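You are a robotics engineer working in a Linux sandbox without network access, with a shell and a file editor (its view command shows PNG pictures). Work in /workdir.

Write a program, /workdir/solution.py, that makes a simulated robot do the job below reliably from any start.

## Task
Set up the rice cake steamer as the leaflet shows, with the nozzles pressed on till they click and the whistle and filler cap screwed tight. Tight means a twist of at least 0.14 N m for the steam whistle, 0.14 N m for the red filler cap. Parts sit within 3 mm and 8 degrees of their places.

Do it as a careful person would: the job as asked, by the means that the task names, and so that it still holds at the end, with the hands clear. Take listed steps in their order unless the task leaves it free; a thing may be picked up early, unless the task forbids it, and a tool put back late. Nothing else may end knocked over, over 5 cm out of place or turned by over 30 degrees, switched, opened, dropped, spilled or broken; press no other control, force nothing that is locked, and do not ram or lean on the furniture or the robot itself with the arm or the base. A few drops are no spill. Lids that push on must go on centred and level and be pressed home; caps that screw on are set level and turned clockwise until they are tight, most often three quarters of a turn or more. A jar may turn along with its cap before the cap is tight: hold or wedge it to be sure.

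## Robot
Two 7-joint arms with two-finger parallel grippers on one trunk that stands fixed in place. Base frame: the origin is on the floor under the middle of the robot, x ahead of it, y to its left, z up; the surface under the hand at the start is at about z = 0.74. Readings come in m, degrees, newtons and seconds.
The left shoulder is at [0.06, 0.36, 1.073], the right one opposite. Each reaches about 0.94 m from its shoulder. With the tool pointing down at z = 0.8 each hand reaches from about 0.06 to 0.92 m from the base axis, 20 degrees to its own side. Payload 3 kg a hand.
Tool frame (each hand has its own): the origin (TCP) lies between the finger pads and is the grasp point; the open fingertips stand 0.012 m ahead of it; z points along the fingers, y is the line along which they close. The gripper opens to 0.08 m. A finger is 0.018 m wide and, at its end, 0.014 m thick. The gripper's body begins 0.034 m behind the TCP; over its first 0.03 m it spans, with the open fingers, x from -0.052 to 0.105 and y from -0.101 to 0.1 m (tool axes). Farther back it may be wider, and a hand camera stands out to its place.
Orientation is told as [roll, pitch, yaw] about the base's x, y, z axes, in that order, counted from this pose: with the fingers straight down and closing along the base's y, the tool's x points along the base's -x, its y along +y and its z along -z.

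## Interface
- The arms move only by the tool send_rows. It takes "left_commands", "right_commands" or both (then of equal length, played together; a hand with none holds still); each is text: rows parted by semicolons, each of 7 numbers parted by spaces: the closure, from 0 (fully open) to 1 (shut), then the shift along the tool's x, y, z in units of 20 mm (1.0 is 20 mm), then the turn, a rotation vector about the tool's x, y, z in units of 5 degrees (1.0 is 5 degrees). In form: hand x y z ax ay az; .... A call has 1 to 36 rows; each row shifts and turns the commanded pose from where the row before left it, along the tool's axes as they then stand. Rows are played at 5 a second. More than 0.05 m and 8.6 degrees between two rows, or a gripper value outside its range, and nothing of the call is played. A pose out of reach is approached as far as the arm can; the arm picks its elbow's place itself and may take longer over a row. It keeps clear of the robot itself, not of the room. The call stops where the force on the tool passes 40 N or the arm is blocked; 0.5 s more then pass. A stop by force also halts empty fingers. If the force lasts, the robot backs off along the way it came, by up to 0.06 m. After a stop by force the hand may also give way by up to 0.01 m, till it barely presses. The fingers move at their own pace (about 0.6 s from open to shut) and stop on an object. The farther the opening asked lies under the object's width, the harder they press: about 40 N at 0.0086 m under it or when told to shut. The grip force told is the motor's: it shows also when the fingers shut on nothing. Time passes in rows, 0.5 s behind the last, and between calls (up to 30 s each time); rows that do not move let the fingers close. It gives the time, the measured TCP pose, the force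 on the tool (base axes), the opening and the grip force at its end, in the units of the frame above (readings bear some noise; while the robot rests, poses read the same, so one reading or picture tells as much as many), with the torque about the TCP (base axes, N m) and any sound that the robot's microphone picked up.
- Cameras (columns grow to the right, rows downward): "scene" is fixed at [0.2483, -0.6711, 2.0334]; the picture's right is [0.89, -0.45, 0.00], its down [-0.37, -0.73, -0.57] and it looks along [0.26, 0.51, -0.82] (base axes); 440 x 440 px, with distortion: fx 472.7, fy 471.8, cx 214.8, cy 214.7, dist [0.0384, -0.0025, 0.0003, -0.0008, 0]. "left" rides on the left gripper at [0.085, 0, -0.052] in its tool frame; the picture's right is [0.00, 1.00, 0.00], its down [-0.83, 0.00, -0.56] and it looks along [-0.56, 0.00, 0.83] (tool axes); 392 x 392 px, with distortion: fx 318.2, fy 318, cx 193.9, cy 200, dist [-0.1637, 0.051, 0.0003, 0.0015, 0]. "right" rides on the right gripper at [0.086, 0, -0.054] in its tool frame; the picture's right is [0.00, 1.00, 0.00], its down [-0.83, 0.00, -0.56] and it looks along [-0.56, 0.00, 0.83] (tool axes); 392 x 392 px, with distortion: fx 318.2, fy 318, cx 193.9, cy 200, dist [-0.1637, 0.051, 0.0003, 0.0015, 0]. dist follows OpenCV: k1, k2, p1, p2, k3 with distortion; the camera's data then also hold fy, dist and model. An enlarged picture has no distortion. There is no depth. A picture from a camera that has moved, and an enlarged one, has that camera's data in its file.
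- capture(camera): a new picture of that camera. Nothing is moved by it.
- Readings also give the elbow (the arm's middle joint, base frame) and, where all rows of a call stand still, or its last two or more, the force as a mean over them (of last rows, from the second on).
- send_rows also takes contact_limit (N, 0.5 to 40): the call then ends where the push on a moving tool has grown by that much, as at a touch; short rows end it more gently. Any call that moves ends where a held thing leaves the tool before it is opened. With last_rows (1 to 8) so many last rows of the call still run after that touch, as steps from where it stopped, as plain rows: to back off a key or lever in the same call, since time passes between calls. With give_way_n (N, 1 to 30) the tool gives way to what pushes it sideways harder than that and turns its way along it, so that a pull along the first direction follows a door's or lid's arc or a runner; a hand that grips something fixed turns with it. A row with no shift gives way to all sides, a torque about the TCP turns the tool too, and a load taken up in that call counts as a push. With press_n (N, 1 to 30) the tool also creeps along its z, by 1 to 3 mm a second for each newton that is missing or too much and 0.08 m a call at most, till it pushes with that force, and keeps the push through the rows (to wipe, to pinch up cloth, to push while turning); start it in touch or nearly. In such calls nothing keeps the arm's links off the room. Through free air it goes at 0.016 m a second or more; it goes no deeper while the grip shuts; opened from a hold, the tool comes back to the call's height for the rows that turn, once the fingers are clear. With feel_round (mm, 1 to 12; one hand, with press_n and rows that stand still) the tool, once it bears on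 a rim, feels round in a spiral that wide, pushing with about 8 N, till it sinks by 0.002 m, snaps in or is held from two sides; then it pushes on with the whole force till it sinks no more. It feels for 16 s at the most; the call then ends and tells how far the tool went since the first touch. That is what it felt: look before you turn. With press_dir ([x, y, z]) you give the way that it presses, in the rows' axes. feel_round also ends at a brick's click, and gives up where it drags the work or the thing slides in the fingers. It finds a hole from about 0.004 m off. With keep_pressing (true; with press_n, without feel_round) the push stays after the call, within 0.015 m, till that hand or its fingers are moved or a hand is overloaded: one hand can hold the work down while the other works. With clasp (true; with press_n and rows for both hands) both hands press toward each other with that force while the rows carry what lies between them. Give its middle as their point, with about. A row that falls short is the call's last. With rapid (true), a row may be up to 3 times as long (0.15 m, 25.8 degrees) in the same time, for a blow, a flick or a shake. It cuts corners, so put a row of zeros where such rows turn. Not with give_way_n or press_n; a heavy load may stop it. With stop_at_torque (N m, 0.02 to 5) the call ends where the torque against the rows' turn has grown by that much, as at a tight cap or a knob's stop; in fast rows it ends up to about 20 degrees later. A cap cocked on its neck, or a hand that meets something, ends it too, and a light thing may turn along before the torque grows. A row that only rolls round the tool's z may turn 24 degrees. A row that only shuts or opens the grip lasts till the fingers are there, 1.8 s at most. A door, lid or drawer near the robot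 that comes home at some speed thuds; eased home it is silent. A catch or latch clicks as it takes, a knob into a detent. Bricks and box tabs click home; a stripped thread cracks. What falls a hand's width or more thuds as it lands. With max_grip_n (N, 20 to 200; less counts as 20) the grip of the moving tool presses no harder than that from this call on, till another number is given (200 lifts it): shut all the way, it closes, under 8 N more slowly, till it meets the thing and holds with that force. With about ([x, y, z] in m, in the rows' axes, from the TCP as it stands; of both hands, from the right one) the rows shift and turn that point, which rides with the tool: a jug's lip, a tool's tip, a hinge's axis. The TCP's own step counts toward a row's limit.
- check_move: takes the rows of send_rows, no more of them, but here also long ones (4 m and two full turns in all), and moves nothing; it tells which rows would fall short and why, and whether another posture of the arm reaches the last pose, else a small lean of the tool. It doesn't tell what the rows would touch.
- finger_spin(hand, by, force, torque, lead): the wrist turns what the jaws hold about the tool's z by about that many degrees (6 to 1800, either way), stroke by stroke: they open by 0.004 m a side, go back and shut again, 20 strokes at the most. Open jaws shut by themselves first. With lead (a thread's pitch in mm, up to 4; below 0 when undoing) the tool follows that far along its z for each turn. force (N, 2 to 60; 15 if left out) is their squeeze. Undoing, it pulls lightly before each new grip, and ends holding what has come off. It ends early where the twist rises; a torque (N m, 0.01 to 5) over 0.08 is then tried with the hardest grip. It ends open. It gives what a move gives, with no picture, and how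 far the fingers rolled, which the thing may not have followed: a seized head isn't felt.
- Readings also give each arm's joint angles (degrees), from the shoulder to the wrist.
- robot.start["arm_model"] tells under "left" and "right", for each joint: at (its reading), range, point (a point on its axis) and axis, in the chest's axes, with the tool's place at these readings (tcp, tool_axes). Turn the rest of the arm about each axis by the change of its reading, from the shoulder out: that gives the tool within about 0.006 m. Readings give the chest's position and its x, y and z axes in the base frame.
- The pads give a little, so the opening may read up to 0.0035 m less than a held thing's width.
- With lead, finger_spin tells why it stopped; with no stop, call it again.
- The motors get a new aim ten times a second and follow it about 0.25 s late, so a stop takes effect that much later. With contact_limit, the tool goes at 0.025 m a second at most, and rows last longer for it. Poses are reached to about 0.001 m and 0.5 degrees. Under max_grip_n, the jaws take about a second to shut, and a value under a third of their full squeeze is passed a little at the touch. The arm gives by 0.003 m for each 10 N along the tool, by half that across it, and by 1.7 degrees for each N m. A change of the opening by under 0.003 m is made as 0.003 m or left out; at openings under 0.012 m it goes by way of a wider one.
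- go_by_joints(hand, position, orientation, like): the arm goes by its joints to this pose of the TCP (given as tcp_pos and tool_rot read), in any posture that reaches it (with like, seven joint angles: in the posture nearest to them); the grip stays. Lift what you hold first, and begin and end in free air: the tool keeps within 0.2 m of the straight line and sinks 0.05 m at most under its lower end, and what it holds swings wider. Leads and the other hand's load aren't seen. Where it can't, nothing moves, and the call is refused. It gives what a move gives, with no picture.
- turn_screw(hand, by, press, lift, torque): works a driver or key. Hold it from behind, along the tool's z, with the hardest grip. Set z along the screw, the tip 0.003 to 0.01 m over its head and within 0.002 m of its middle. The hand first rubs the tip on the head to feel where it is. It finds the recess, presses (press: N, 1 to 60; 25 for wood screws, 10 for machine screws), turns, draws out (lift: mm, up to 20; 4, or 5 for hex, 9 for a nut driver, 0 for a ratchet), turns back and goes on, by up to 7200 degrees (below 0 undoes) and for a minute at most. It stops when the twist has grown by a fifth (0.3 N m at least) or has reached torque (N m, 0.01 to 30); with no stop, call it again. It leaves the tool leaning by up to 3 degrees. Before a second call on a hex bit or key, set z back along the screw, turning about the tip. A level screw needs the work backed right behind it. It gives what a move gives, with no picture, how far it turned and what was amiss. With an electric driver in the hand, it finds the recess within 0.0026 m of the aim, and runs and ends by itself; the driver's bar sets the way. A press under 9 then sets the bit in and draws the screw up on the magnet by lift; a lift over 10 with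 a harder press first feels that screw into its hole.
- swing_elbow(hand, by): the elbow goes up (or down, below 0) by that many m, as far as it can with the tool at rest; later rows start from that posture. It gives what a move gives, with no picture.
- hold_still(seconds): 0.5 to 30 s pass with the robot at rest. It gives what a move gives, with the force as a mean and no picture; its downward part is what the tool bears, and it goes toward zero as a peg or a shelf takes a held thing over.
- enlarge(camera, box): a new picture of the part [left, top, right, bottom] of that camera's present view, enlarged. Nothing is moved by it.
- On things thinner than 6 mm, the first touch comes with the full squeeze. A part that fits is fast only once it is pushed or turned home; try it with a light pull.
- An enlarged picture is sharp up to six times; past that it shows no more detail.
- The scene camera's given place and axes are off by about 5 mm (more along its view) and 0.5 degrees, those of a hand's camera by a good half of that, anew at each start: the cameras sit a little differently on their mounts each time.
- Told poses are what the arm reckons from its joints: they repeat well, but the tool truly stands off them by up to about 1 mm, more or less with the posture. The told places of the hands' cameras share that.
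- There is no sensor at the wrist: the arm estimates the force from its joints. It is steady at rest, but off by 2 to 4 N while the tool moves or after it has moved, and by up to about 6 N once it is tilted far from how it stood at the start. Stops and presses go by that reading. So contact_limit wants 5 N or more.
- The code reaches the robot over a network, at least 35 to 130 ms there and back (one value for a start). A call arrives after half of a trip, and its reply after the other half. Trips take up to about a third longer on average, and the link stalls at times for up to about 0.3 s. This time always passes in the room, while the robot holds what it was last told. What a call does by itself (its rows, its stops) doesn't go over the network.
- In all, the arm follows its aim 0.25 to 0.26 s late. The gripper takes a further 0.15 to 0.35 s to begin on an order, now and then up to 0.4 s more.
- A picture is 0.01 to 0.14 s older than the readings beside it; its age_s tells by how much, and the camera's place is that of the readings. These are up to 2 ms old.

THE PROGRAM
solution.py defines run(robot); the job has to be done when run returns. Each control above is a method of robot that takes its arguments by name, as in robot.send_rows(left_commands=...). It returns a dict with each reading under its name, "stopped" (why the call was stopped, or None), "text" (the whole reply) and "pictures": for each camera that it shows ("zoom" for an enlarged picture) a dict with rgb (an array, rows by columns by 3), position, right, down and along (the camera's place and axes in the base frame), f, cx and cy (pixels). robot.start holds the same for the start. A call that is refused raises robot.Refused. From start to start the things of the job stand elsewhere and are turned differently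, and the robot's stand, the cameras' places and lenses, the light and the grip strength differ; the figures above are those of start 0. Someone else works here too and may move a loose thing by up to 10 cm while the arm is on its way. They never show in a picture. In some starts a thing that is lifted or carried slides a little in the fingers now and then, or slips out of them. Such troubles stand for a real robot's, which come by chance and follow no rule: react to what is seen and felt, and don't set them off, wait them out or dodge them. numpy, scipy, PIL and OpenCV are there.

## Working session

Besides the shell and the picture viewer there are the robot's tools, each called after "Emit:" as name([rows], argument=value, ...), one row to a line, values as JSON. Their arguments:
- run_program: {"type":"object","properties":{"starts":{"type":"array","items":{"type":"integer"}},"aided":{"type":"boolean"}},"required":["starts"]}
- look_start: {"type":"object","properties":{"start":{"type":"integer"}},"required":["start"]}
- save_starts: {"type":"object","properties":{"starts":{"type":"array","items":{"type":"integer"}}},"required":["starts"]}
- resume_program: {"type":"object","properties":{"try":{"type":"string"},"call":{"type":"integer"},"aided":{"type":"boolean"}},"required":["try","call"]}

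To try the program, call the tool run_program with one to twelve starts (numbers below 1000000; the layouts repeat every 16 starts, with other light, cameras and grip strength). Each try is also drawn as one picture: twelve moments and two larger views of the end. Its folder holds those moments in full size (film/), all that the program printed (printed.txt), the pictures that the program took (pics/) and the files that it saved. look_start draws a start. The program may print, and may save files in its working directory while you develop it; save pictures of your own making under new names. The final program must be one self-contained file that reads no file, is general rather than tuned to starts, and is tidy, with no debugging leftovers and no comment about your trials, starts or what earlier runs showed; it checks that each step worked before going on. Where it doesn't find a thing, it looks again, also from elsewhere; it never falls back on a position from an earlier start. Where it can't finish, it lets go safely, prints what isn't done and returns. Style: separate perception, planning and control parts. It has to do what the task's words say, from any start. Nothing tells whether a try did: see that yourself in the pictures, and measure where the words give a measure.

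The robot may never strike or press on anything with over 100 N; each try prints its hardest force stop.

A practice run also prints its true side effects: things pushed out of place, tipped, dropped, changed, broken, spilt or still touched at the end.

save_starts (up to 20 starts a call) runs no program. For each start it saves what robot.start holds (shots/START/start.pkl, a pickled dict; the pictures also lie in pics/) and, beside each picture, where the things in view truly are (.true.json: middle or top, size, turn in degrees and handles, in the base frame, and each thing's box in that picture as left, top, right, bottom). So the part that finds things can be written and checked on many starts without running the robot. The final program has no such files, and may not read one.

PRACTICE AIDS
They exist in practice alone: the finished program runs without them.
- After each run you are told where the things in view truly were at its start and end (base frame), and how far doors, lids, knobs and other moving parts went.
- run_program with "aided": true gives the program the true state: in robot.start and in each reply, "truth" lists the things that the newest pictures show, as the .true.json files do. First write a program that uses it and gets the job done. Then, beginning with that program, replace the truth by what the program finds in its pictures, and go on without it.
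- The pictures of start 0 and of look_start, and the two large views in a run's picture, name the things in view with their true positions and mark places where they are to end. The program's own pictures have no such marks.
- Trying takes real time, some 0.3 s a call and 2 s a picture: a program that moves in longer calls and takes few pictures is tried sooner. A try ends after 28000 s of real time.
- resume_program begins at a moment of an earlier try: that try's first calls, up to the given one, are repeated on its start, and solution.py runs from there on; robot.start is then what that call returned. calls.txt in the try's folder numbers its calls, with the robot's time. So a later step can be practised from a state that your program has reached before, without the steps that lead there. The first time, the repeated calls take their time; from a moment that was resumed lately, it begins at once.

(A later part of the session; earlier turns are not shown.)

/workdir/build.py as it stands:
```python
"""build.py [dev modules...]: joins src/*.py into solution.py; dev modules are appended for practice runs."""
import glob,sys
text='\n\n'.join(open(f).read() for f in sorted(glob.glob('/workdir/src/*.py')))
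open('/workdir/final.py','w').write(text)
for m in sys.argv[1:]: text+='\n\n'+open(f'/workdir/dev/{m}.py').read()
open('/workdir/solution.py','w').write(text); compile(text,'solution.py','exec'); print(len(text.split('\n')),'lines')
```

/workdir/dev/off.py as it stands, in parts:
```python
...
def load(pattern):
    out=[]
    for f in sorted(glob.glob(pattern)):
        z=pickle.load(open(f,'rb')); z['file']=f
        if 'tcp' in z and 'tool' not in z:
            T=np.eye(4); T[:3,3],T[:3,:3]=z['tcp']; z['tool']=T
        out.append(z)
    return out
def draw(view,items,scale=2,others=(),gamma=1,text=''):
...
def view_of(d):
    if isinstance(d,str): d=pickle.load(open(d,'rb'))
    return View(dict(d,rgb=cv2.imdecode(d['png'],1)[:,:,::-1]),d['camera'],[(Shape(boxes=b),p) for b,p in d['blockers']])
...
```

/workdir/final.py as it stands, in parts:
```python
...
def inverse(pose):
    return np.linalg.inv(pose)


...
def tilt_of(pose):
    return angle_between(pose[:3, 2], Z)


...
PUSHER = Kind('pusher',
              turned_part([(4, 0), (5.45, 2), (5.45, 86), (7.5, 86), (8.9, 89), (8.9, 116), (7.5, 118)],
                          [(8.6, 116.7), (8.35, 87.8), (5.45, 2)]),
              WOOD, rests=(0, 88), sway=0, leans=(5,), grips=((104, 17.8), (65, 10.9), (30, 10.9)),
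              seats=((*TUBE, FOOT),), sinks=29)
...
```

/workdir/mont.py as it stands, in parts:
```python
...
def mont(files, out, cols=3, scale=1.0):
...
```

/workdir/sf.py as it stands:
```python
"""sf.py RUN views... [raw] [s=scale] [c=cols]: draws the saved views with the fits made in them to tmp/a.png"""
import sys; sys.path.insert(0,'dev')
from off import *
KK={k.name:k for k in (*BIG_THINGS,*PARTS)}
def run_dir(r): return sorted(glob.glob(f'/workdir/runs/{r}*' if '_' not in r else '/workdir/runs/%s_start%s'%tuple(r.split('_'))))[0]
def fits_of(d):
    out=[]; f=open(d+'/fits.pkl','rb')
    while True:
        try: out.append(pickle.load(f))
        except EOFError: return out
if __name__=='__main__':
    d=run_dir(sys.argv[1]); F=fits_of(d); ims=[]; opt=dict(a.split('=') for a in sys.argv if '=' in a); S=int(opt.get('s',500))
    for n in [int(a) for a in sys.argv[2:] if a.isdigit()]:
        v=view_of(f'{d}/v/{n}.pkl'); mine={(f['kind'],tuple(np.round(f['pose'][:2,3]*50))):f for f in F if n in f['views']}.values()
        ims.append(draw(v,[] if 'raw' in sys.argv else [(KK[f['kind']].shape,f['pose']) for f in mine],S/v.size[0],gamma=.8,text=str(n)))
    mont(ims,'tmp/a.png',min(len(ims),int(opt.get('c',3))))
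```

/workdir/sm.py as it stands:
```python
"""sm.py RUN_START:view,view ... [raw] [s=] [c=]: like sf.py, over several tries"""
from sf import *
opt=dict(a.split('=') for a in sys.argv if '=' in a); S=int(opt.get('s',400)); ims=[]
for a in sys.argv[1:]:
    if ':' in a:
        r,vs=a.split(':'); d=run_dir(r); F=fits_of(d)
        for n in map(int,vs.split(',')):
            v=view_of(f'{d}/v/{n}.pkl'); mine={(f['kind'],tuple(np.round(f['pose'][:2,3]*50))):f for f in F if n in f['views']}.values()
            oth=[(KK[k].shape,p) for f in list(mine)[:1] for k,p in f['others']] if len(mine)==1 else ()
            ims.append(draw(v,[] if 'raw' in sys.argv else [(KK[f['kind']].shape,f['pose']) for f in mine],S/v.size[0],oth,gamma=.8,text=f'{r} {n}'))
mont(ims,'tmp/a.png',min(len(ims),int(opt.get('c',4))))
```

```bash
cd /workdir && export OMP_NUM_THREADS=1 OPENBLAS_NUM_THREADS=1; d=runs/054_start143; n=$(grep -n "^PLAN" $d/log.txt | head -1 | cut -d: -f1); sed -n "$n,+26p" $d/log.txt | cut -c1-150; v=$(grep locate_held $d/log.txt | head -2 | sed 's/.*pusher \[\([0-9]*\)\].*/\1/' | tr '\n' ',' | sed 's/,$//'); python3 sm.py 054_143:$v s=450
```

```text
PLAN pusher [662.5 -331.0 802.3] t0 rake right lean26 op27 c3.5/9.5
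  #225 t303 send r n5 [662.4 -332.2 910.6] [0.0, -25.8, 106.7] F [-0.7, 2.1, -0.9] w27.3/0 
  #226 t304 send r n2 [662.4 -331.9 910.7] [0.0, -25.8, 106.7] F [-0.7, 2.2, -1.0] w27.3/0 
    locate pusher [12] s0.77 n158 [0.0 1.3 -1.0](0.2 -0.3 -7.8)
  #228 t306 send r n6 contact_limit=8 [662.4 -332.0 890.5] [0.0, -25.8, 106.7] F [-0.2, -0.1, 0.0] w27.3/0 
  #229 t309 send r n10 contact_limit=8 [662.2 -330.6 850.2] [0.1, -26.3, 106.7] F [-0.7, 1.4, 0.8] w27.3/0 
    locate pusher [13] s0.69 n170 [-0.7 1.5 0.6](0.1 0.1 0.2)
    locate pusher [12, 13] s0.73 n330 [0.1 -0.5 0.4](0.2 0.1 10.6)
  #231 t310 send r n2 contact_limit=8 [663.1 -332.4 850.6] [0.1, -26.3, 106.7] F [-0.9, 1.1, -0.9] w27.3/0 
  #232 t311 send r n2 [663.0 -332.3 850.7] [0.1, -25.8, 106.7] F [-0.9, 0.6, -1.5] w17.7/39 
  #233 t313 send r n5 [662.8 -332.1 880.4] [0.1, -25.8, 106.7] F [0.0, 1.0, -1.3] w17.7/38 
    locate_held pusher [14] s0.34 n194 [6.3 1.7 -3.7](-0.9 2.3 3.6)
TROUBLE do the pusher lies askew in the fingers
  #235 t321 send r n29 [440.3 238.7 946.8] [-0.1, 3.9, -150.1] F [-0.5, 0.0, -1.2] w17.7/39 
  #236 t325 send r n18 contact_limit=10 [440.3 239.1 866.5] [-0.1, 3.9, -150.2] F [-0.9, 1.0, -0.4] w17.7/39 
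    locate_held pusher [15] s0.21 n173 [-0.6 0.1 -0.3](-0.8 0.3 0.4)
  #238 t327 send r n3 contact_limit=8 [440.6 239.4 856.8] [-0.1, 3.9, -150.1] F [-1.3, 0.7, -1.0] w17.7/39 
  #239 t329 send r n7 contact_limit=6 [440.9 239.1 835.2] [0.0, 3.9, -150.2] F [-0.1, 0.0, -0.9] w17.7/39 STOP:row 7: touch
  #240 t330 send r n2 [440.9 239.1 835.2] [-0.1, 3.9, -150.2] F [-0.3, 0.1, -0.8] w27.6/0 
  #241 t332 send r n4 [440.6 239.4 895.7] [0.0, 3.9, -150.2] F [-0.9, 0.8, -0.8] w27.6/0 
  #242 t333 send r n4 [441.0 239.4 956.1] [-0.1, 3.9, -150.2] F [0.4, 0.4, 0.1] w27.6/0 
STATE 242 stock cpu 68 real 368
  #243 t340 send r n30 [361.0 -400.5 1170.4] [-0.1, 9.9, 0.2] F [-0.2, 0.9, -0.7] w27.6/0 
  #244 t340 go_b r n1 [361.0 -400.3 1170.2] [0.0, 9.9, 0.3] F [-0.5, 1.5, -1.0] w27.6/0  from [-14 -40   5 139   1  90 -10] to [ -7 -40   0 139   0  9
  #245 t341 send r n1 [360.9 -400.2 1170.3] [-0.1, 9.9, 0.3] F [-0.6, 1.6, -1.1] w27.6/0 
  #246 t342 send l n2 [360.1 500.1 1170.0] [-0.1, 9.7, 0.0] F [-1.2, 1.1, 0.4] w80.1/0 
  #247 t343 go_b l n1 [360.1 500.1 1170.0] [-0.1, 9.7, 0.0] F [-1.1, 1.1, 0.4] w80.1/0  from [-22 -35   0 136  -3  88 -22] to [-22 -35   0 136  -3  88
```

View /workdir/tmp/a.png

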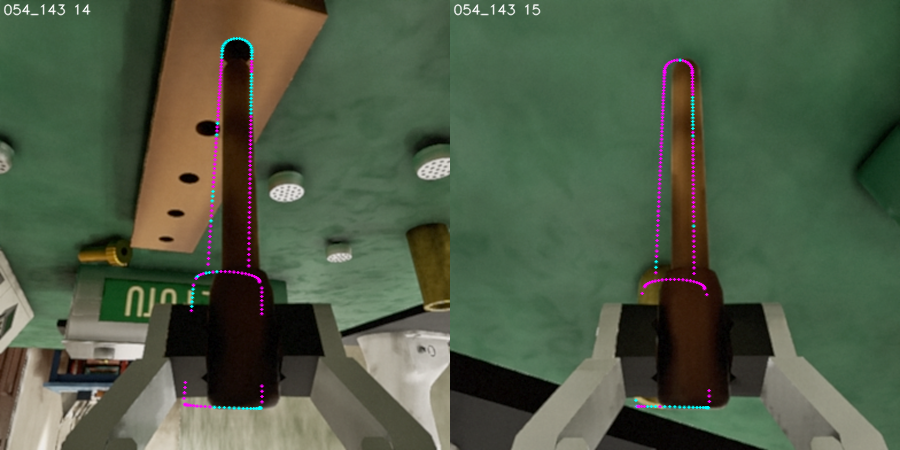

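```bash
cd /workdir && export OMP_NUM_THREADS=1 OPENBLAS_NUM_THREADS=1; cat > th.py <<'E'
from sf import *
d=run_dir('054_143'); F=fits_of(d); ims=[]
for f in F:
    if f['kind']=='pusher' and f['views'][0] in(12,13,14) and len(f['views'])==1:
        n=f['views'][0]; v=view_of(f'{d}/v/{n}.pkl'); tool=pickle.load(open(f'{d}/v/{n}.pkl','rb'))['tool']; oth=[(KK[k].shape,p) for k,p in f['others']]
        p=f['guess'] if n==14 else f['pose']
        print(n,'tilt %.1f'%tilt_of(p),p[:3,3],(inverse(tool)@p)[:3,2:].T)
        ims.append(draw(v,[(PUSHER.shape,p)],450/v.size[0],oth,gamma=.7,text=str(n)))
mont(ims,'tmp/a.png',3)
E
python3 th.py
```

```text
12 tilt 0.3 [ 0.663 -0.33   0.742] [[-0.434  0.004 -0.901]
 [ 0.071 -0.001  0.152]]
13 tilt 0.3 [ 0.662 -0.328  0.743] [[-0.441  0.005 -0.898]
 [ 0.045 -0.001  0.097]]
14 tilt 0.2 [ 0.662 -0.331  0.773] [[-0.438  0.    -0.899]
 [ 0.046  0.     0.097]]
```

View /workdir/tmp/a.png

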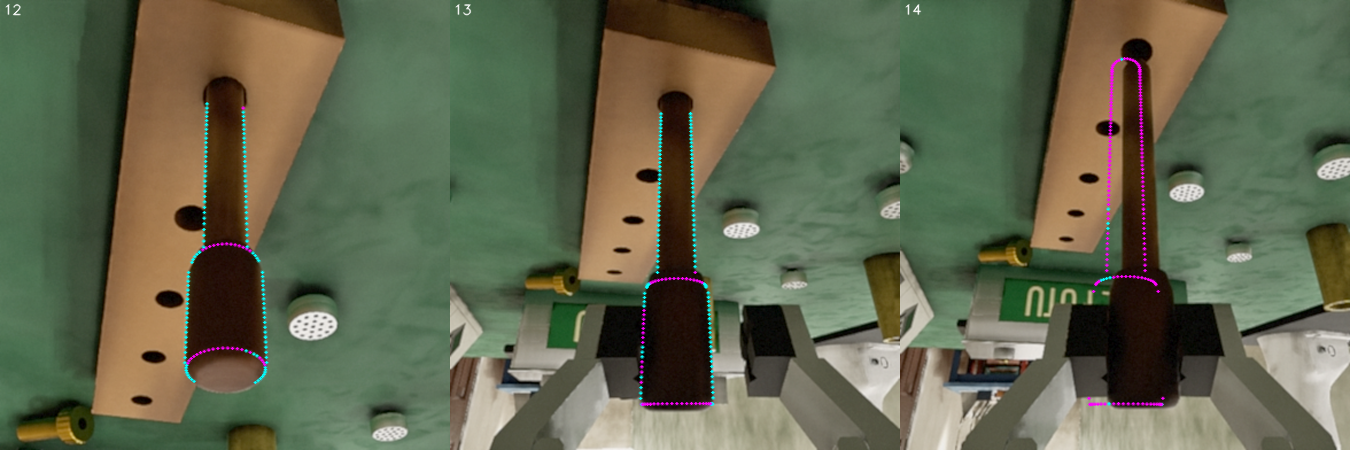

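```bash
cd /workdir && export OMP_NUM_THREADS=1 OPENBLAS_NUM_THREADS=1; python3 - <<'E'
import pickle,glob,numpy as np
d='/workdir/runs/053_start143/v/'; fs=sorted(glob.glob(d+'state_*.pkl'),key=lambda f:int(f.split('_')[-1][:-4]))
st=pickle.load(open(fs[0],'rb')); last=pickle.load(open(fs[-1],'rb'))
for h in st['arms']:
    print(h,np.round(st['arms'][h]['mount'][:3,3]*1e3,1),np.round(last['arms'][h]['mount'][:3,3]*1e3,1)); st['arms'][h]['mount']=last['arms'][h]['mount']
pickle.dump(st,open(fs[0],'wb'))
E
cat tmp/resume.txt
```

```text
left [ 86.2   0.  -54.3] [ 85.9  -0.6 -50.8]
right [ 86.2   0.  -54.3] [ 86.5  -4.1 -54.5]
053_start143 154 x
```

Emit:
resume_program(try="051_start143", call=154)

```text
start 143: the program ran to its end; ended at 540 s after 223 calls; force stops 0; side effects: none; picture: runs/055_start143/film.png
truly, at the start (base frame, m): steamer boiler middle [0.608, 0.086, 0.782], turned -179.0 degrees; steamer lid middle [0.679, 0.566, 0.76], turned 68.0 degrees; cake strainer middle [0.588, -0.22, 0.748], turned -15.0 degrees; bamboo mould middle [0.564, -0.052, 0.776], turned 89.0 degrees; cake strainer middle [0.783, -0.203, 0.748], turned 177.0 degrees; bamboo mould middle [0.552, -0.378, 0.776], turned -147.0 degrees; cake strainer middle [0.482, -0.115, 0.748], turned -40.0 degrees; bamboo mould middle [0.413, -0.164, 0.776], turned 33.0 degrees; cake strainer middle [0.507, -0.275, 0.748], turned -2.0 degrees; bamboo mould middle [0.83, -0.27, 0.776], turned -162.0 degrees; cake pusher middle [0.666, -0.33, 0.803], turned -88.0 degrees; steam nozzle middle [0.595, 0.256, 0.749], turned 110.0 degrees; steam nozzle middle [0.7, 0.232, 0.749], turned -102.0 degrees; steam nozzle middle [0.753, 0.347, 0.749], turned -97.0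 degrees; steam nozzle middle [0.588, 0.359, 0.749], turned -76.0 degrees; steam whistle middle [0.714, -0.044, 0.75], turned 44.0 degrees
truly, at the end (base frame, m): steamer boiler middle [0.608, 0.086, 0.782], turned -179.0 degrees; steamer lid middle [0.608, 0.086, 0.837], turned -179.0 degrees; cake strainer middle [0.588, -0.22, 0.748], turned -15.0 degrees; bamboo mould middle [0.564, -0.052, 0.776], turned 89.0 degrees; cake strainer middle [0.783, -0.203, 0.748], turned 177.0 degrees; bamboo mould middle [0.552, -0.378, 0.776], turned -147.0 degrees; cake strainer middle [0.482, -0.115, 0.748], turned -40.0 degrees; bamboo mould middle [0.413, -0.164, 0.776], turned 33.0 degrees; cake strainer middle [0.507, -0.275, 0.748], turned -2.0 degrees; bamboo mould middle [0.351, 0.2, 0.776], turned -36.0 degrees; cake pusher middle [0.666, -0.329, 0.803], turned -105.0 degrees; steam nozzle middle [0.595, 0.256, 0.749], turned 110.0 degrees; steam nozzle middle [0.7, 0.232, 0.749], turned -102.0 degrees; steam nozzle middle [0.753, 0.347, 0.749], turned -97.0 degrees; steam nozzle middle [0.588, 0.359, 0.749], turned -76.0 degrees; steam whistle middle [0.714, -0.044, 0.75], turned 44.0 degrees
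The steamer is set up.
```

```bash
cd /workdir; ls runs | tail -8; grep -E "^(PLAN|INSERT|TROUBLE|TWIST|SURVEY|RAKE)" runs/055_start143/log.txt | cut -c1-220; cat runs/055_start143/printed.txt | tail; ls runs/055_start143 runs/055_start143/film
```

```text
051_start141
051_start142
051_start143
051_start144
051_start145
053_start143
054_start143
055_start143
SURVEY 1 8 missing [] changed ['mould [350.6 200.1 776.0] t0']
PLAN pusher [666.2 -330.0 804.2] t0 rake right lean26 op27 c3.5/9.8
SURVEY 17 24 missing [] changed ['filler cap [913.7 -254.6 747.1] t0']
PLAN filler cap [913.1 -257.1 747.1] t0 mount right lean25 op43 c4.3/8.6
INSERT filler cap True [0.1 -0.1 4.9](0.0 -0.1 0.2) lean22
TWIST [-0.1   0.02 -0.03  0.01] mean -0.03
TWIST [0.22 0.27 0.36 0.28] mean 0.28
The steamer is set up.
runs/055_start143:
calls.txt
film
film.png
fits.pkl
log.txt
pics
printed.txt
solution.py
v

runs/055_start143/film:
00_182s.png
01_194s.png
02_216s.png
03_227s.png
04_298s.png
05_316s.png
06_352s.png
07_378s.png
08_421s.png
09_444s.png
10_540s.png
11_540s.png
```

```bash
cd /workdir; diff -u tmp/src050/42_plan.py src/42_plan.py; diff -u tmp/src050/55_work.py src/55_work.py; diff -u tmp/src050/60_job.py src/60_job.py; for f in src/*.py; do cmp -s $f tmp/src050/$(basename $f) || echo differs $f; done
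```

```text
--- tmp/src050/42_plan.py	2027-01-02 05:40:31.595253176 +0000
+++ src/42_plan.py	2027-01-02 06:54:09.511784254 +0000
@@ -14,7 +14,7 @@
     grasp: Grasp = None
     goals: tuple = ()   # the thing's poses that would do, the easiest first
     cost: float = np.inf
-    ending: str = 'set down'    # or 'mount'; 'pluck' for a rough pinch; 'slide' for a thing that is not lifted
+    ending: str = 'set down'    # or 'mount', 'pluck' (a rough pinch), 'slide' (no lift) or 'rake' (as a tool)
 
 
 PLAY = 9 * MM       # how much wider than a thing the fingers open
@@ -136,6 +136,7 @@
     LONG_WAY = 30   # the cost of a way to the seat that needs more than one such detour
     SLIDE = 0.03    # how far the steamer is slid at a time
     LEEWAY = 0.036  # how far from its place it may be left
+    RAKE = 0.065    # how far the pusher's tip is drawn to fetch a part
     DROP = 6 * MM   # how far over the table a low thing may be let go, if the fingertips touch first
 
     def __init__(self, chains, scene):
@@ -362,6 +363,32 @@
         slide, way = min(ways, key=lambda each: length(slid + each[1]), default=(None, 0))
         return self.sliding(slide) if length(slid + way) < length(slid) - self.SLIDE / 2 else Transfer()
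 
+    def rake_goals(self, thing, bearing, lean, relief):
+        """Poses of the leaning pusher with its tip behind the thing, if both are free to go along the bearing."""
+        way = transform(turn(Z, bearing), X)
+        rod = shift(*thing.middle[:2], TABLE_Z + 6 * MM) @ turn(Z, bearing) @ turn(Y, lean)
+        surface = transform(thing.pose, thing.kind.shape.surface(3 * MM))
+        behind = (11 * MM - transform(inverse(rod), surface)[:, 0].min()) / np.cos(np.radians(lean))
+        rod = shift(*-behind * way) @ rod
+        both = np.vstack([surface + 2 * MM * Z, transform(rod, PUSHER.shape.surface(6 * MM))])
+        free = all(relief.room(both + drawn * way) > 2 for drawn in np.linspace(0, self.RAKE, 5))
+        return [rod @ turn(Z, spin) for spin in SPINS[::2]] if free else []
+
+    def raking(self, thing):
+        """A transfer of the pusher to where it can draw a part that is out of reach toward the nearer arm."""
+        pusher = next((other for other in self.scene.loose(PUSHER) if other is not thing), None)
+        toward = min((chain.shoulder - thing.middle for chain in self.chains.values()), key=length)
+        if not pusher or thing.kind is LID or length(toward) < 0.9:
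+            return Transfer()
+        relief = self.relief(thing, pusher)
+        picks = self.picks(pusher, self.relief(pusher))
+        for lean in range(15, 61, 15):
+            goals = [goal for aside in (0, -20, 20, -40, 40)
+                     for goal in self.rake_goals(thing, heading(toward) + aside, lean, relief)]
+            if (transfer := self.transfer(pusher, picks, goals, relief)).thing:
+                return replace(transfer, ending='rake')
+        return Transfer()
+
     def settling(self):
         """A slide of a lid which rides on the boiler's rim toward its low side, where it drops in."""
         return self.sliding(self.SLIDE / 2 * unit(self.scene.the(LID).pose[:2, 2]))
@@ -377,7 +404,7 @@
         best = cheapest(self.toward_seat(thing, seat) for thing in bare) if bare else self.aside(things[0])
         if best.cost > self.LONG_WAY or best.grasp.cost > self.EASY + self.DETOUR:
             best = cheapest([best, *(self.clearing(thing, seat) for thing in bare)])
-        return best if best.thing else self.making_room(things[0])
+        return best if best.thing else cheapest([self.making_room(things[0]), *map(self.raking, things)])
 
 
 def post(x, y, lean, yaw=0):
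--- tmp/src050/55_work.py	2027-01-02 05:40:31.595288766 +0000
+++ src/55_work.py	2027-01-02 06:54:09.512833765 +0000
@@ -228,6 +228,18 @@
         arm.go(shift(z=0.03) @ arm.aim, 0.01)
         self.set_down(transfer.goals)
 
+    def rake(self, transfer):
+        """Draws a far part nearer with the tip of the leaning pusher, puts that back and looks where the part is."""
+        arm, goal = self.arms[transfer.grasp.side], transfer.goals[0]
+        self.pick_up(transfer)
+        self.venture = goal @ inverse(self.grasp.hold)
+        self.move(shift(z=0.02) @ self.venture)
+        self.look_at_held()
+        arm.feel(goal @ inverse(self.grasp.hold), limit=6)
+        arm.feel(shift(*self.planner.RAKE * unit(goal[:2, 2])) @ arm.aim, limit=6)
+        self.set_down([self.source])
+        self.survey(thorough=False)
+
     def slide(self, transfer):
         """Slides the steamer over the table by the lid's knob."""
         scene, lid, noted = self.scene, transfer.thing, transfer.thing.pose
--- tmp/src050/60_job.py	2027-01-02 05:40:31.595307246 +0000
+++ src/60_job.py	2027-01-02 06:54:09.513785006 +0000
@@ -41,6 +41,8 @@
             worker.slide(transfer)
         elif transfer.ending == 'pluck':
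             worker.pluck(transfer)
+        elif transfer.ending == 'rake':
+            worker.rake(transfer)
         elif transfer.ending == 'set down':
             worker.pick_up(transfer)
             worker.set_down()
differs src/42_plan.py
differs src/55_work.py
differs src/60_job.py
```

```bash
cd /workdir; export OMP_NUM_THREADS=1 OPENBLAS_NUM_THREADS=1; python3 build.py; wc -l solution.py; grep -nE "open\(|pickle|truth|/workdir" solution.py; awk 'length>120' solution.py; python3 -c "import solution; print('ok')"; cp solution.py tmp/clean_056.py; mkdir -p tmp/src056; cp src/*.py tmp/src056/; diff tmp/clean_050.py solution.py | grep -c '^[<>]'
```

```text
2403 lines
2402 solution.py
ok
45
```

View /workdir/runs/055_start143/film.png

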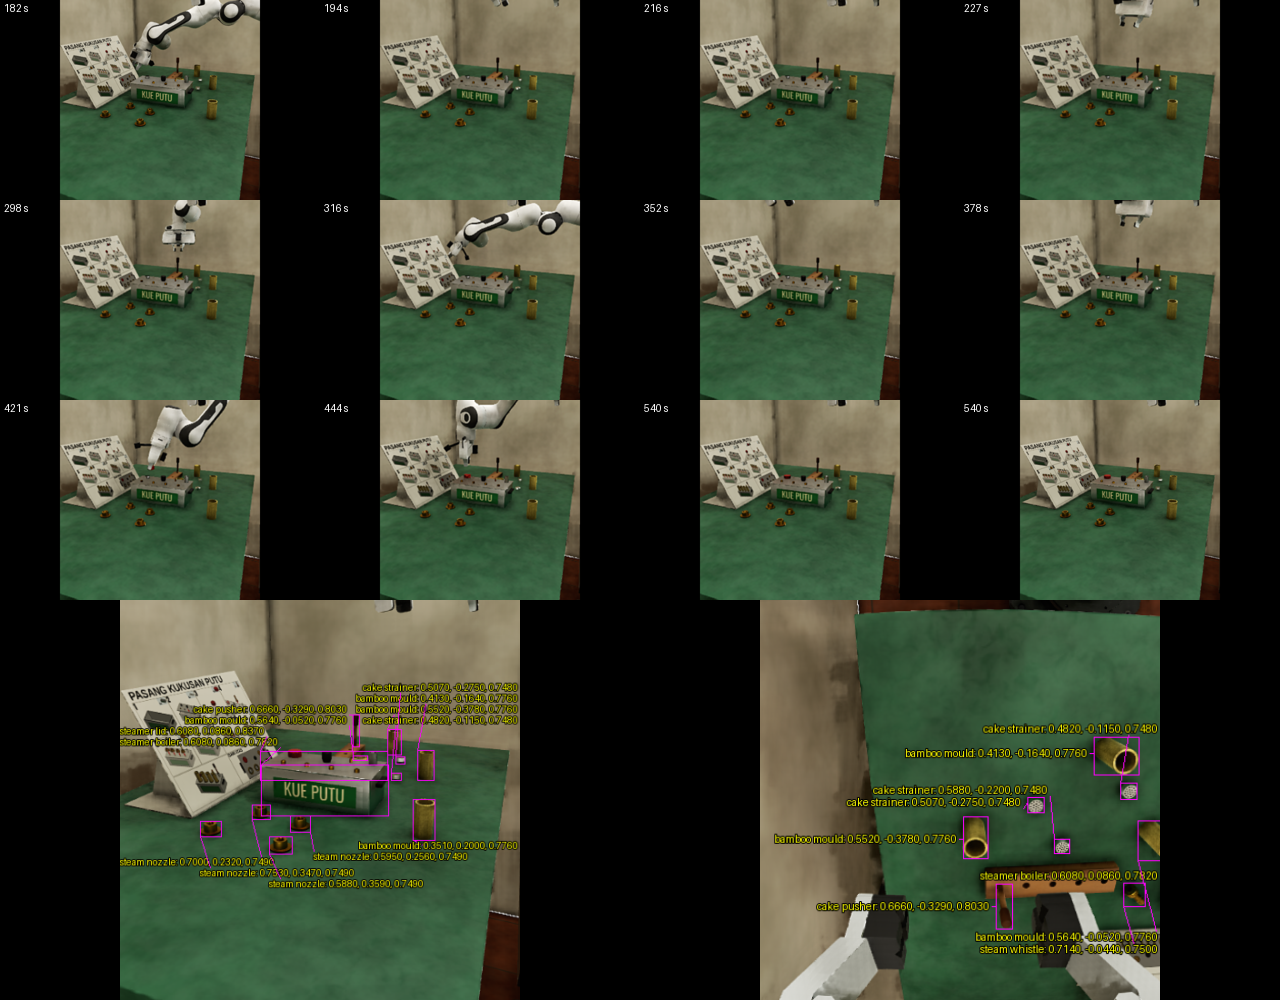

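Emit:
run_program(starts=[146,147,148,149,150])

```text
start 146: the program ran to its end; ended at 970 s after 634 calls; force stops 0; side effects: none; picture: runs/056_start146/film.png
truly, at the start (base frame, m): steamer boiler middle [0.585, 0.186, 0.782], turned 92.0 degrees; steamer lid middle [0.699, 0.574, 0.76], turned 149.0 degrees; cake strainer middle [0.839, -0.309, 0.748], turned -36.0 degrees; bamboo mould middle [0.75, 0.043, 0.776], turned -86.0 degrees; cake strainer middle [0.565, -0.228, 0.748], turned -171.0 degrees; bamboo mould middle [0.715, -0.31, 0.776], turned -92.0 degrees; cake strainer middle [0.73, 0.099, 0.748], turned 30.0 degrees; bamboo mould middle [0.397, 0.044, 0.776], turned 115.0 degrees; cake strainer middle [0.488, -0.07, 0.748], turned 27.0 degrees; bamboo mould middle [0.915, -0.277, 0.776], turned -28.0 degrees; cake pusher middle [0.608, -0.23, 0.803], turned -83.0 degrees; steam nozzle middle [0.344, 0.247, 0.749], turned -27.0 degrees; steam nozzle middle [0.718, 0.295, 0.749], turned 27.0 degrees; steam nozzle middle [0.498, 0.387, 0.749], turned 84.0 degrees; steam nozzle middle [0.436, 0.252, 0.749], turned 39.0 degrees; steam whistle middle [0.66, -0.145, 0.75], turned -47.0 degrees
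truly, at the end (base frame, m): steamer boiler middle [0.585, 0.187, 0.782], turned 92.0 degrees; steamer lid middle [0.586, 0.187, 0.837], turned 92.0 degrees; bamboo mould middle [0.62, 0.157, 0.868], turned -152.0 degrees; bamboo mould middle [0.621, 0.098, 0.868], turned -31.0 degrees; cake strainer middle [0.618, 0.218, 0.848], turned -96.0 degrees; bamboo mould middle [0.618, 0.218, 0.868], turned -125.0 degrees; bamboo mould middle [0.614, 0.278, 0.868], turned 34.0 degrees; cake pusher middle [0.545, 0.293, 0.887], turned 125.0 degrees; steam nozzle middle [0.621, 0.098, 0.837], turned -11.0 degrees; steam nozzle middle [0.617, 0.218, 0.837], turned -152.0 degrees; steam nozzle middle [0.615, 0.278, 0.837], turned 106.0 degrees; steam whistle middle [0.55, 0.241, 0.858], turned -178.0 degrees; red filler cap middle [0.556, 0.096, 0.835], turned -159.0 degrees
The steamer is set up.

start 147: the program ran to its end; ended at 1079 s after 756 calls; force stops 0; side effects: none; picture: runs/056_start147/film.png
truly, at the start (base frame, m): steamer boiler middle [0.55, 0.242, 0.782], turned 31.0 degrees; steamer lid middle [0.724, 0.599, 0.76], turned 86.0 degrees; cake strainer middle [0.52, -0.096, 0.748], turned -62.0 degrees; bamboo mould middle [0.596, 0.044, 0.776], turned -151.0 degrees; cake strainer middle [0.618, -0.105, 0.748], turned -72.0 degrees; bamboo mould middle [0.463, -0.032, 0.776], turned -175.0 degrees; cake strainer middle [0.786, -0.25, 0.748], turned 77.0 degrees; bamboo mould middle [0.564, -0.212, 0.776], turned 109.0 degrees; cake strainer middle [0.508, 0.072, 0.748], turned -117.0 degrees; bamboo mould middle [0.717, -0.341, 0.776], turned -26.0 degrees; cake pusher middle [0.67, -0.215, 0.803], turned -90.0 degrees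; steam nozzle middle [0.583, 0.449, 0.749], turned 164.0 degrees; steam nozzle middle [0.464, 0.56, 0.749], turned -134.0 degrees; steam nozzle middle [0.505, 0.457, 0.749], turned 23.0 degrees; steam nozzle middle [0.549, 0.534, 0.749], turned 74.0 degrees; steam whistle middle [0.817, 0.094, 0.75], turned 97.0 degrees
truly, at the end (base frame, m): steamer boiler middle [0.55, 0.242, 0.782], turned 31.0 degrees; steamer lid middle [0.55, 0.242, 0.837], turned -149.0 degrees; bamboo mould middle [0.61, 0.316, 0.868], turned -71.0 degrees; bamboo mould middle [0.559, 0.285, 0.868], turned 107.0 degrees; bamboo mould middle [0.456, 0.223, 0.868], turned 65.0 degrees; cake strainer middle [0.508, 0.254, 0.848], turned -176.0 degrees; bamboo mould middle [0.508, 0.254, 0.868], turned 109.0 degrees; cake pusher middle [0.476, 0.156, 0.887], turned 23.0 degrees; steam nozzle middle [0.61, 0.315, 0.837], turned 136.0 degrees; steam nozzle middle [0.456, 0.222, 0.837], turned 62.0 degrees; steam nozzle middle [0.508, 0.253, 0.838], turned 40.0 degrees; steam nozzle middle [0.559, 0.284, 0.837], turned -61.0 degrees; steam whistle middle [0.52, 0.184, 0.858], turned -84.0 degrees; red filler cap middle [0.644, 0.26, 0.835], turned -85.0 degrees
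Trouble with the strainer: the strainer is not where it was.
The steamer is set up.

start 148: the program ran to its end; ended at 947 s after 621 calls; force stops 0; side effects: none; picture: runs/056_start148/film.png
truly, at the start (base frame, m): steamer boiler middle [0.519, -0.042, 0.782], turned 158.0 degrees; steamer lid middle [0.845, 0.401, 0.76], turned -65.0 degrees; cake strainer middle [0.628, -0.512, 0.748], turned -72.0 degrees; bamboo mould middle [0.753, -0.116, 0.776], turned -172.0 degrees; cake strainer middle [0.731, -0.424, 0.748], turned -89.0 degrees; bamboo mould middle [0.554, -0.41, 0.776], turned -59.0 degrees; cake strainer middle [0.853, -0.298, 0.748], turned -95.0 degrees; bamboo mould middle [0.762, -0.479, 0.776], turned -153.0 degrees; cake strainer middle [0.746, -0.202, 0.748], turned 6.0 degrees; bamboo mould middle [0.531, -0.274, 0.776], turned -80.0 degrees; cake pusher middle [0.654, -0.408, 0.803], turned -94.0 degrees; steam nozzle middle [0.797, 0.023, 0.749], turned -29.0 degrees; steam nozzle middle [0.67, 0.226, 0.749], turned -175.0 degrees; steam nozzle middle [0.591, 0.421, 0.749], turned -9.0 degrees; steam nozzle middle [0.41, 0.291, 0.749], turned 46.0 degrees; steam whistle middle [0.465, -0.192, 0.75], turned -177.0 degrees
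truly, at the end (base frame, m): steamer boiler middle [0.519, -0.043, 0.782], turned 158.0 degrees; steamer lid middle [0.52, -0.043, 0.837], turned -23.0 degrees; bamboo mould middle [0.48, -0.061, 0.868], turned 27.0 degrees; bamboo mould middle [0.535, -0.084, 0.868], turned -35.0 degrees; cake strainer middle [0.48, -0.061, 0.848], turned -77.0 degrees; bamboo mould middle [0.591, -0.107, 0.868], turned 160.0 degrees; cake pusher middle [0.632, -0.051, 0.887], turned -155.0 degrees; steam nozzle middle [0.591, -0.107, 0.837], turned -37.0 degrees; steam nozzle middle [0.424, -0.038, 0.837], turned -62.0 degrees; steam nozzle middle [0.48, -0.061, 0.837], turned -80.0 degrees; steam nozzle middle [0.535, -0.084, 0.837], turned 113.0 degrees; steam whistle middle [0.584, -0.033, 0.858], turned 83.0 degrees
The steamer is set up.

start 149: the program ran to its end; ended at 1088 s after 757 calls; force stops 0; side effects: none; picture: runs/056_start149/film.png
truly, at the start (base frame, m): steamer boiler middle [0.608, 0.193, 0.782], turned -77.0 degrees; steamer lid middle [0.721, 0.623, 0.76], turned 108.0 degrees; cake strainer middle [0.732, -0.146, 0.748], turned -102.0 degrees; bamboo mould middle [0.804, -0.17, 0.776], turned -165.0 degrees; cake strainer middle [0.48, 0.104, 0.748], turned 89.0 degrees; bamboo mould middle [0.4, -0.048, 0.776], turned 171.0 degrees; cake strainer middle [0.745, 0.107, 0.748], turned 118.0 degrees; bamboo mould middle [0.605, -0.074, 0.776], turned -177.0 degrees; cake strainer middle [0.629, -0.243, 0.748], turned 33.0 degrees; bamboo mould middle [0.595, -0.018, 0.776], turned -177.0 degrees; cake pusher middle [0.67, -0.215, 0.803], turned -90.0 degrees; steam nozzle middle [0.707, 0.409, 0.749], turned 28.0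 degrees; steam nozzle middle [0.425, 0.179, 0.749], turned -116.0 degrees; steam nozzle middle [0.564, 0.617, 0.749], turned -116.0 degrees; steam nozzle middle [0.543, 0.44, 0.749], turned -30.0 degrees; steam whistle middle [0.745, 0.181, 0.75], turned 169.0 degrees
truly, at the end (base frame, m): steamer boiler middle [0.608, 0.193, 0.782], turned -77.0 degrees; steamer lid middle [0.608, 0.193, 0.837], turned 104.0 degrees; bamboo mould middle [0.619, 0.288, 0.868], turned -106.0 degrees; cake strainer middle [0.661, 0.113, 0.848], turned 161.0 degrees; bamboo mould middle [0.633, 0.229, 0.868], turned -88.0 degrees; cake strainer middle [0.618, 0.287, 0.848], turned 159.0 degrees; bamboo mould middle [0.647, 0.171, 0.868], turned -122.0 degrees; cake pusher middle [0.548, 0.289, 0.887], turned -153.0 degrees; steam nozzle middle [0.661, 0.113, 0.837], turned -4.0 degrees; steam nozzle middle [0.632, 0.229, 0.838], turned 29.0 degrees; steam whistle middle [0.562, 0.238, 0.858], turned -109.0 degrees
Trouble with the whistle: the left arm did not get through (stopped in row 3 (left hand): the held thing left the tool; the commanded pose is now the measured one).
The steamer is set up.

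start 150: the program ran to its end; ended at 1022 s after 721 calls; force stops 1, the hardest at 40 N; side effects: none; picture: runs/056_start150/film.png
truly, at the start (base frame, m): steamer boiler middle [0.497, 0.022, 0.782], turned -2.0 degrees; steamer lid middle [0.763, 0.305, 0.76], turned -88.0 degrees; cake strainer middle [0.763, -0.184, 0.749], turned -143.0 degrees; bamboo mould middle [0.529, -0.188, 0.776], turned -25.0 degrees; cake strainer middle [0.536, -0.334, 0.748], turned 163.0 degrees; bamboo mould middle [0.576, -0.269, 0.776], turned -172.0 degrees; cake strainer middle [0.534, -0.387, 0.748], turned 80.0 degrees; bamboo mould middle [0.541, -0.116, 0.776], turned -167.0 degrees; cake strainer middle [0.718, -0.412, 0.748], turned 174.0 degrees; bamboo mould middle [0.53, -0.473, 0.776], turned 17.0 degrees; cake pusher middle [0.67, -0.365, 0.803], turned -90.0 degrees; steam nozzle middle [0.765, 0.088, 0.749], turned 7.0 degrees; steam nozzle middle [0.606, 0.239, 0.749], turned -16.0 degrees; steam nozzle middle [0.453, 0.214, 0.749], turned 3.0 degrees; steam nozzle middle [0.58, 0.497, 0.749], turned -63.0 degrees; steam whistle middle [0.787, -0.245, 0.75], turned 161.0 degrees
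truly, at the end (base frame, m): steamer boiler middle [0.497, 0.022, 0.782], turned -2.0 degrees; steamer lid middle [0.497, 0.022, 0.837], turned 177.0 degrees; cake strainer middle [0.409, 0.057, 0.848], turned -158.0 degrees; bamboo mould middle [0.468, 0.055, 0.868], turned 107.0 degrees; bamboo mould middle [0.589, 0.049, 0.868], turned -84.0 degrees; bamboo mould middle [0.409, 0.058, 0.868], turned -136.0 degrees; cake pusher middle [0.387, -0.01, 0.887], turned -78.0 degrees; steam nozzle middle [0.409, 0.058, 0.837], turned 151.0 degrees; steam nozzle middle [0.589, 0.05, 0.837], turned 27.0 degrees; steam nozzle middle [0.529, 0.052, 0.837], turned -121.0 degrees; steam whistle middle [0.441, -0.01, 0.858], turned -96.0 degrees; red filler cap middle [0.586, -0.015, 0.835], turned 133.0 degrees
Trouble with the nozzle: the left arm did not get through (stopped in row 3 (left hand): the held thing left the tool; the commanded pose is now the measured one).
The steamer is set up.
```

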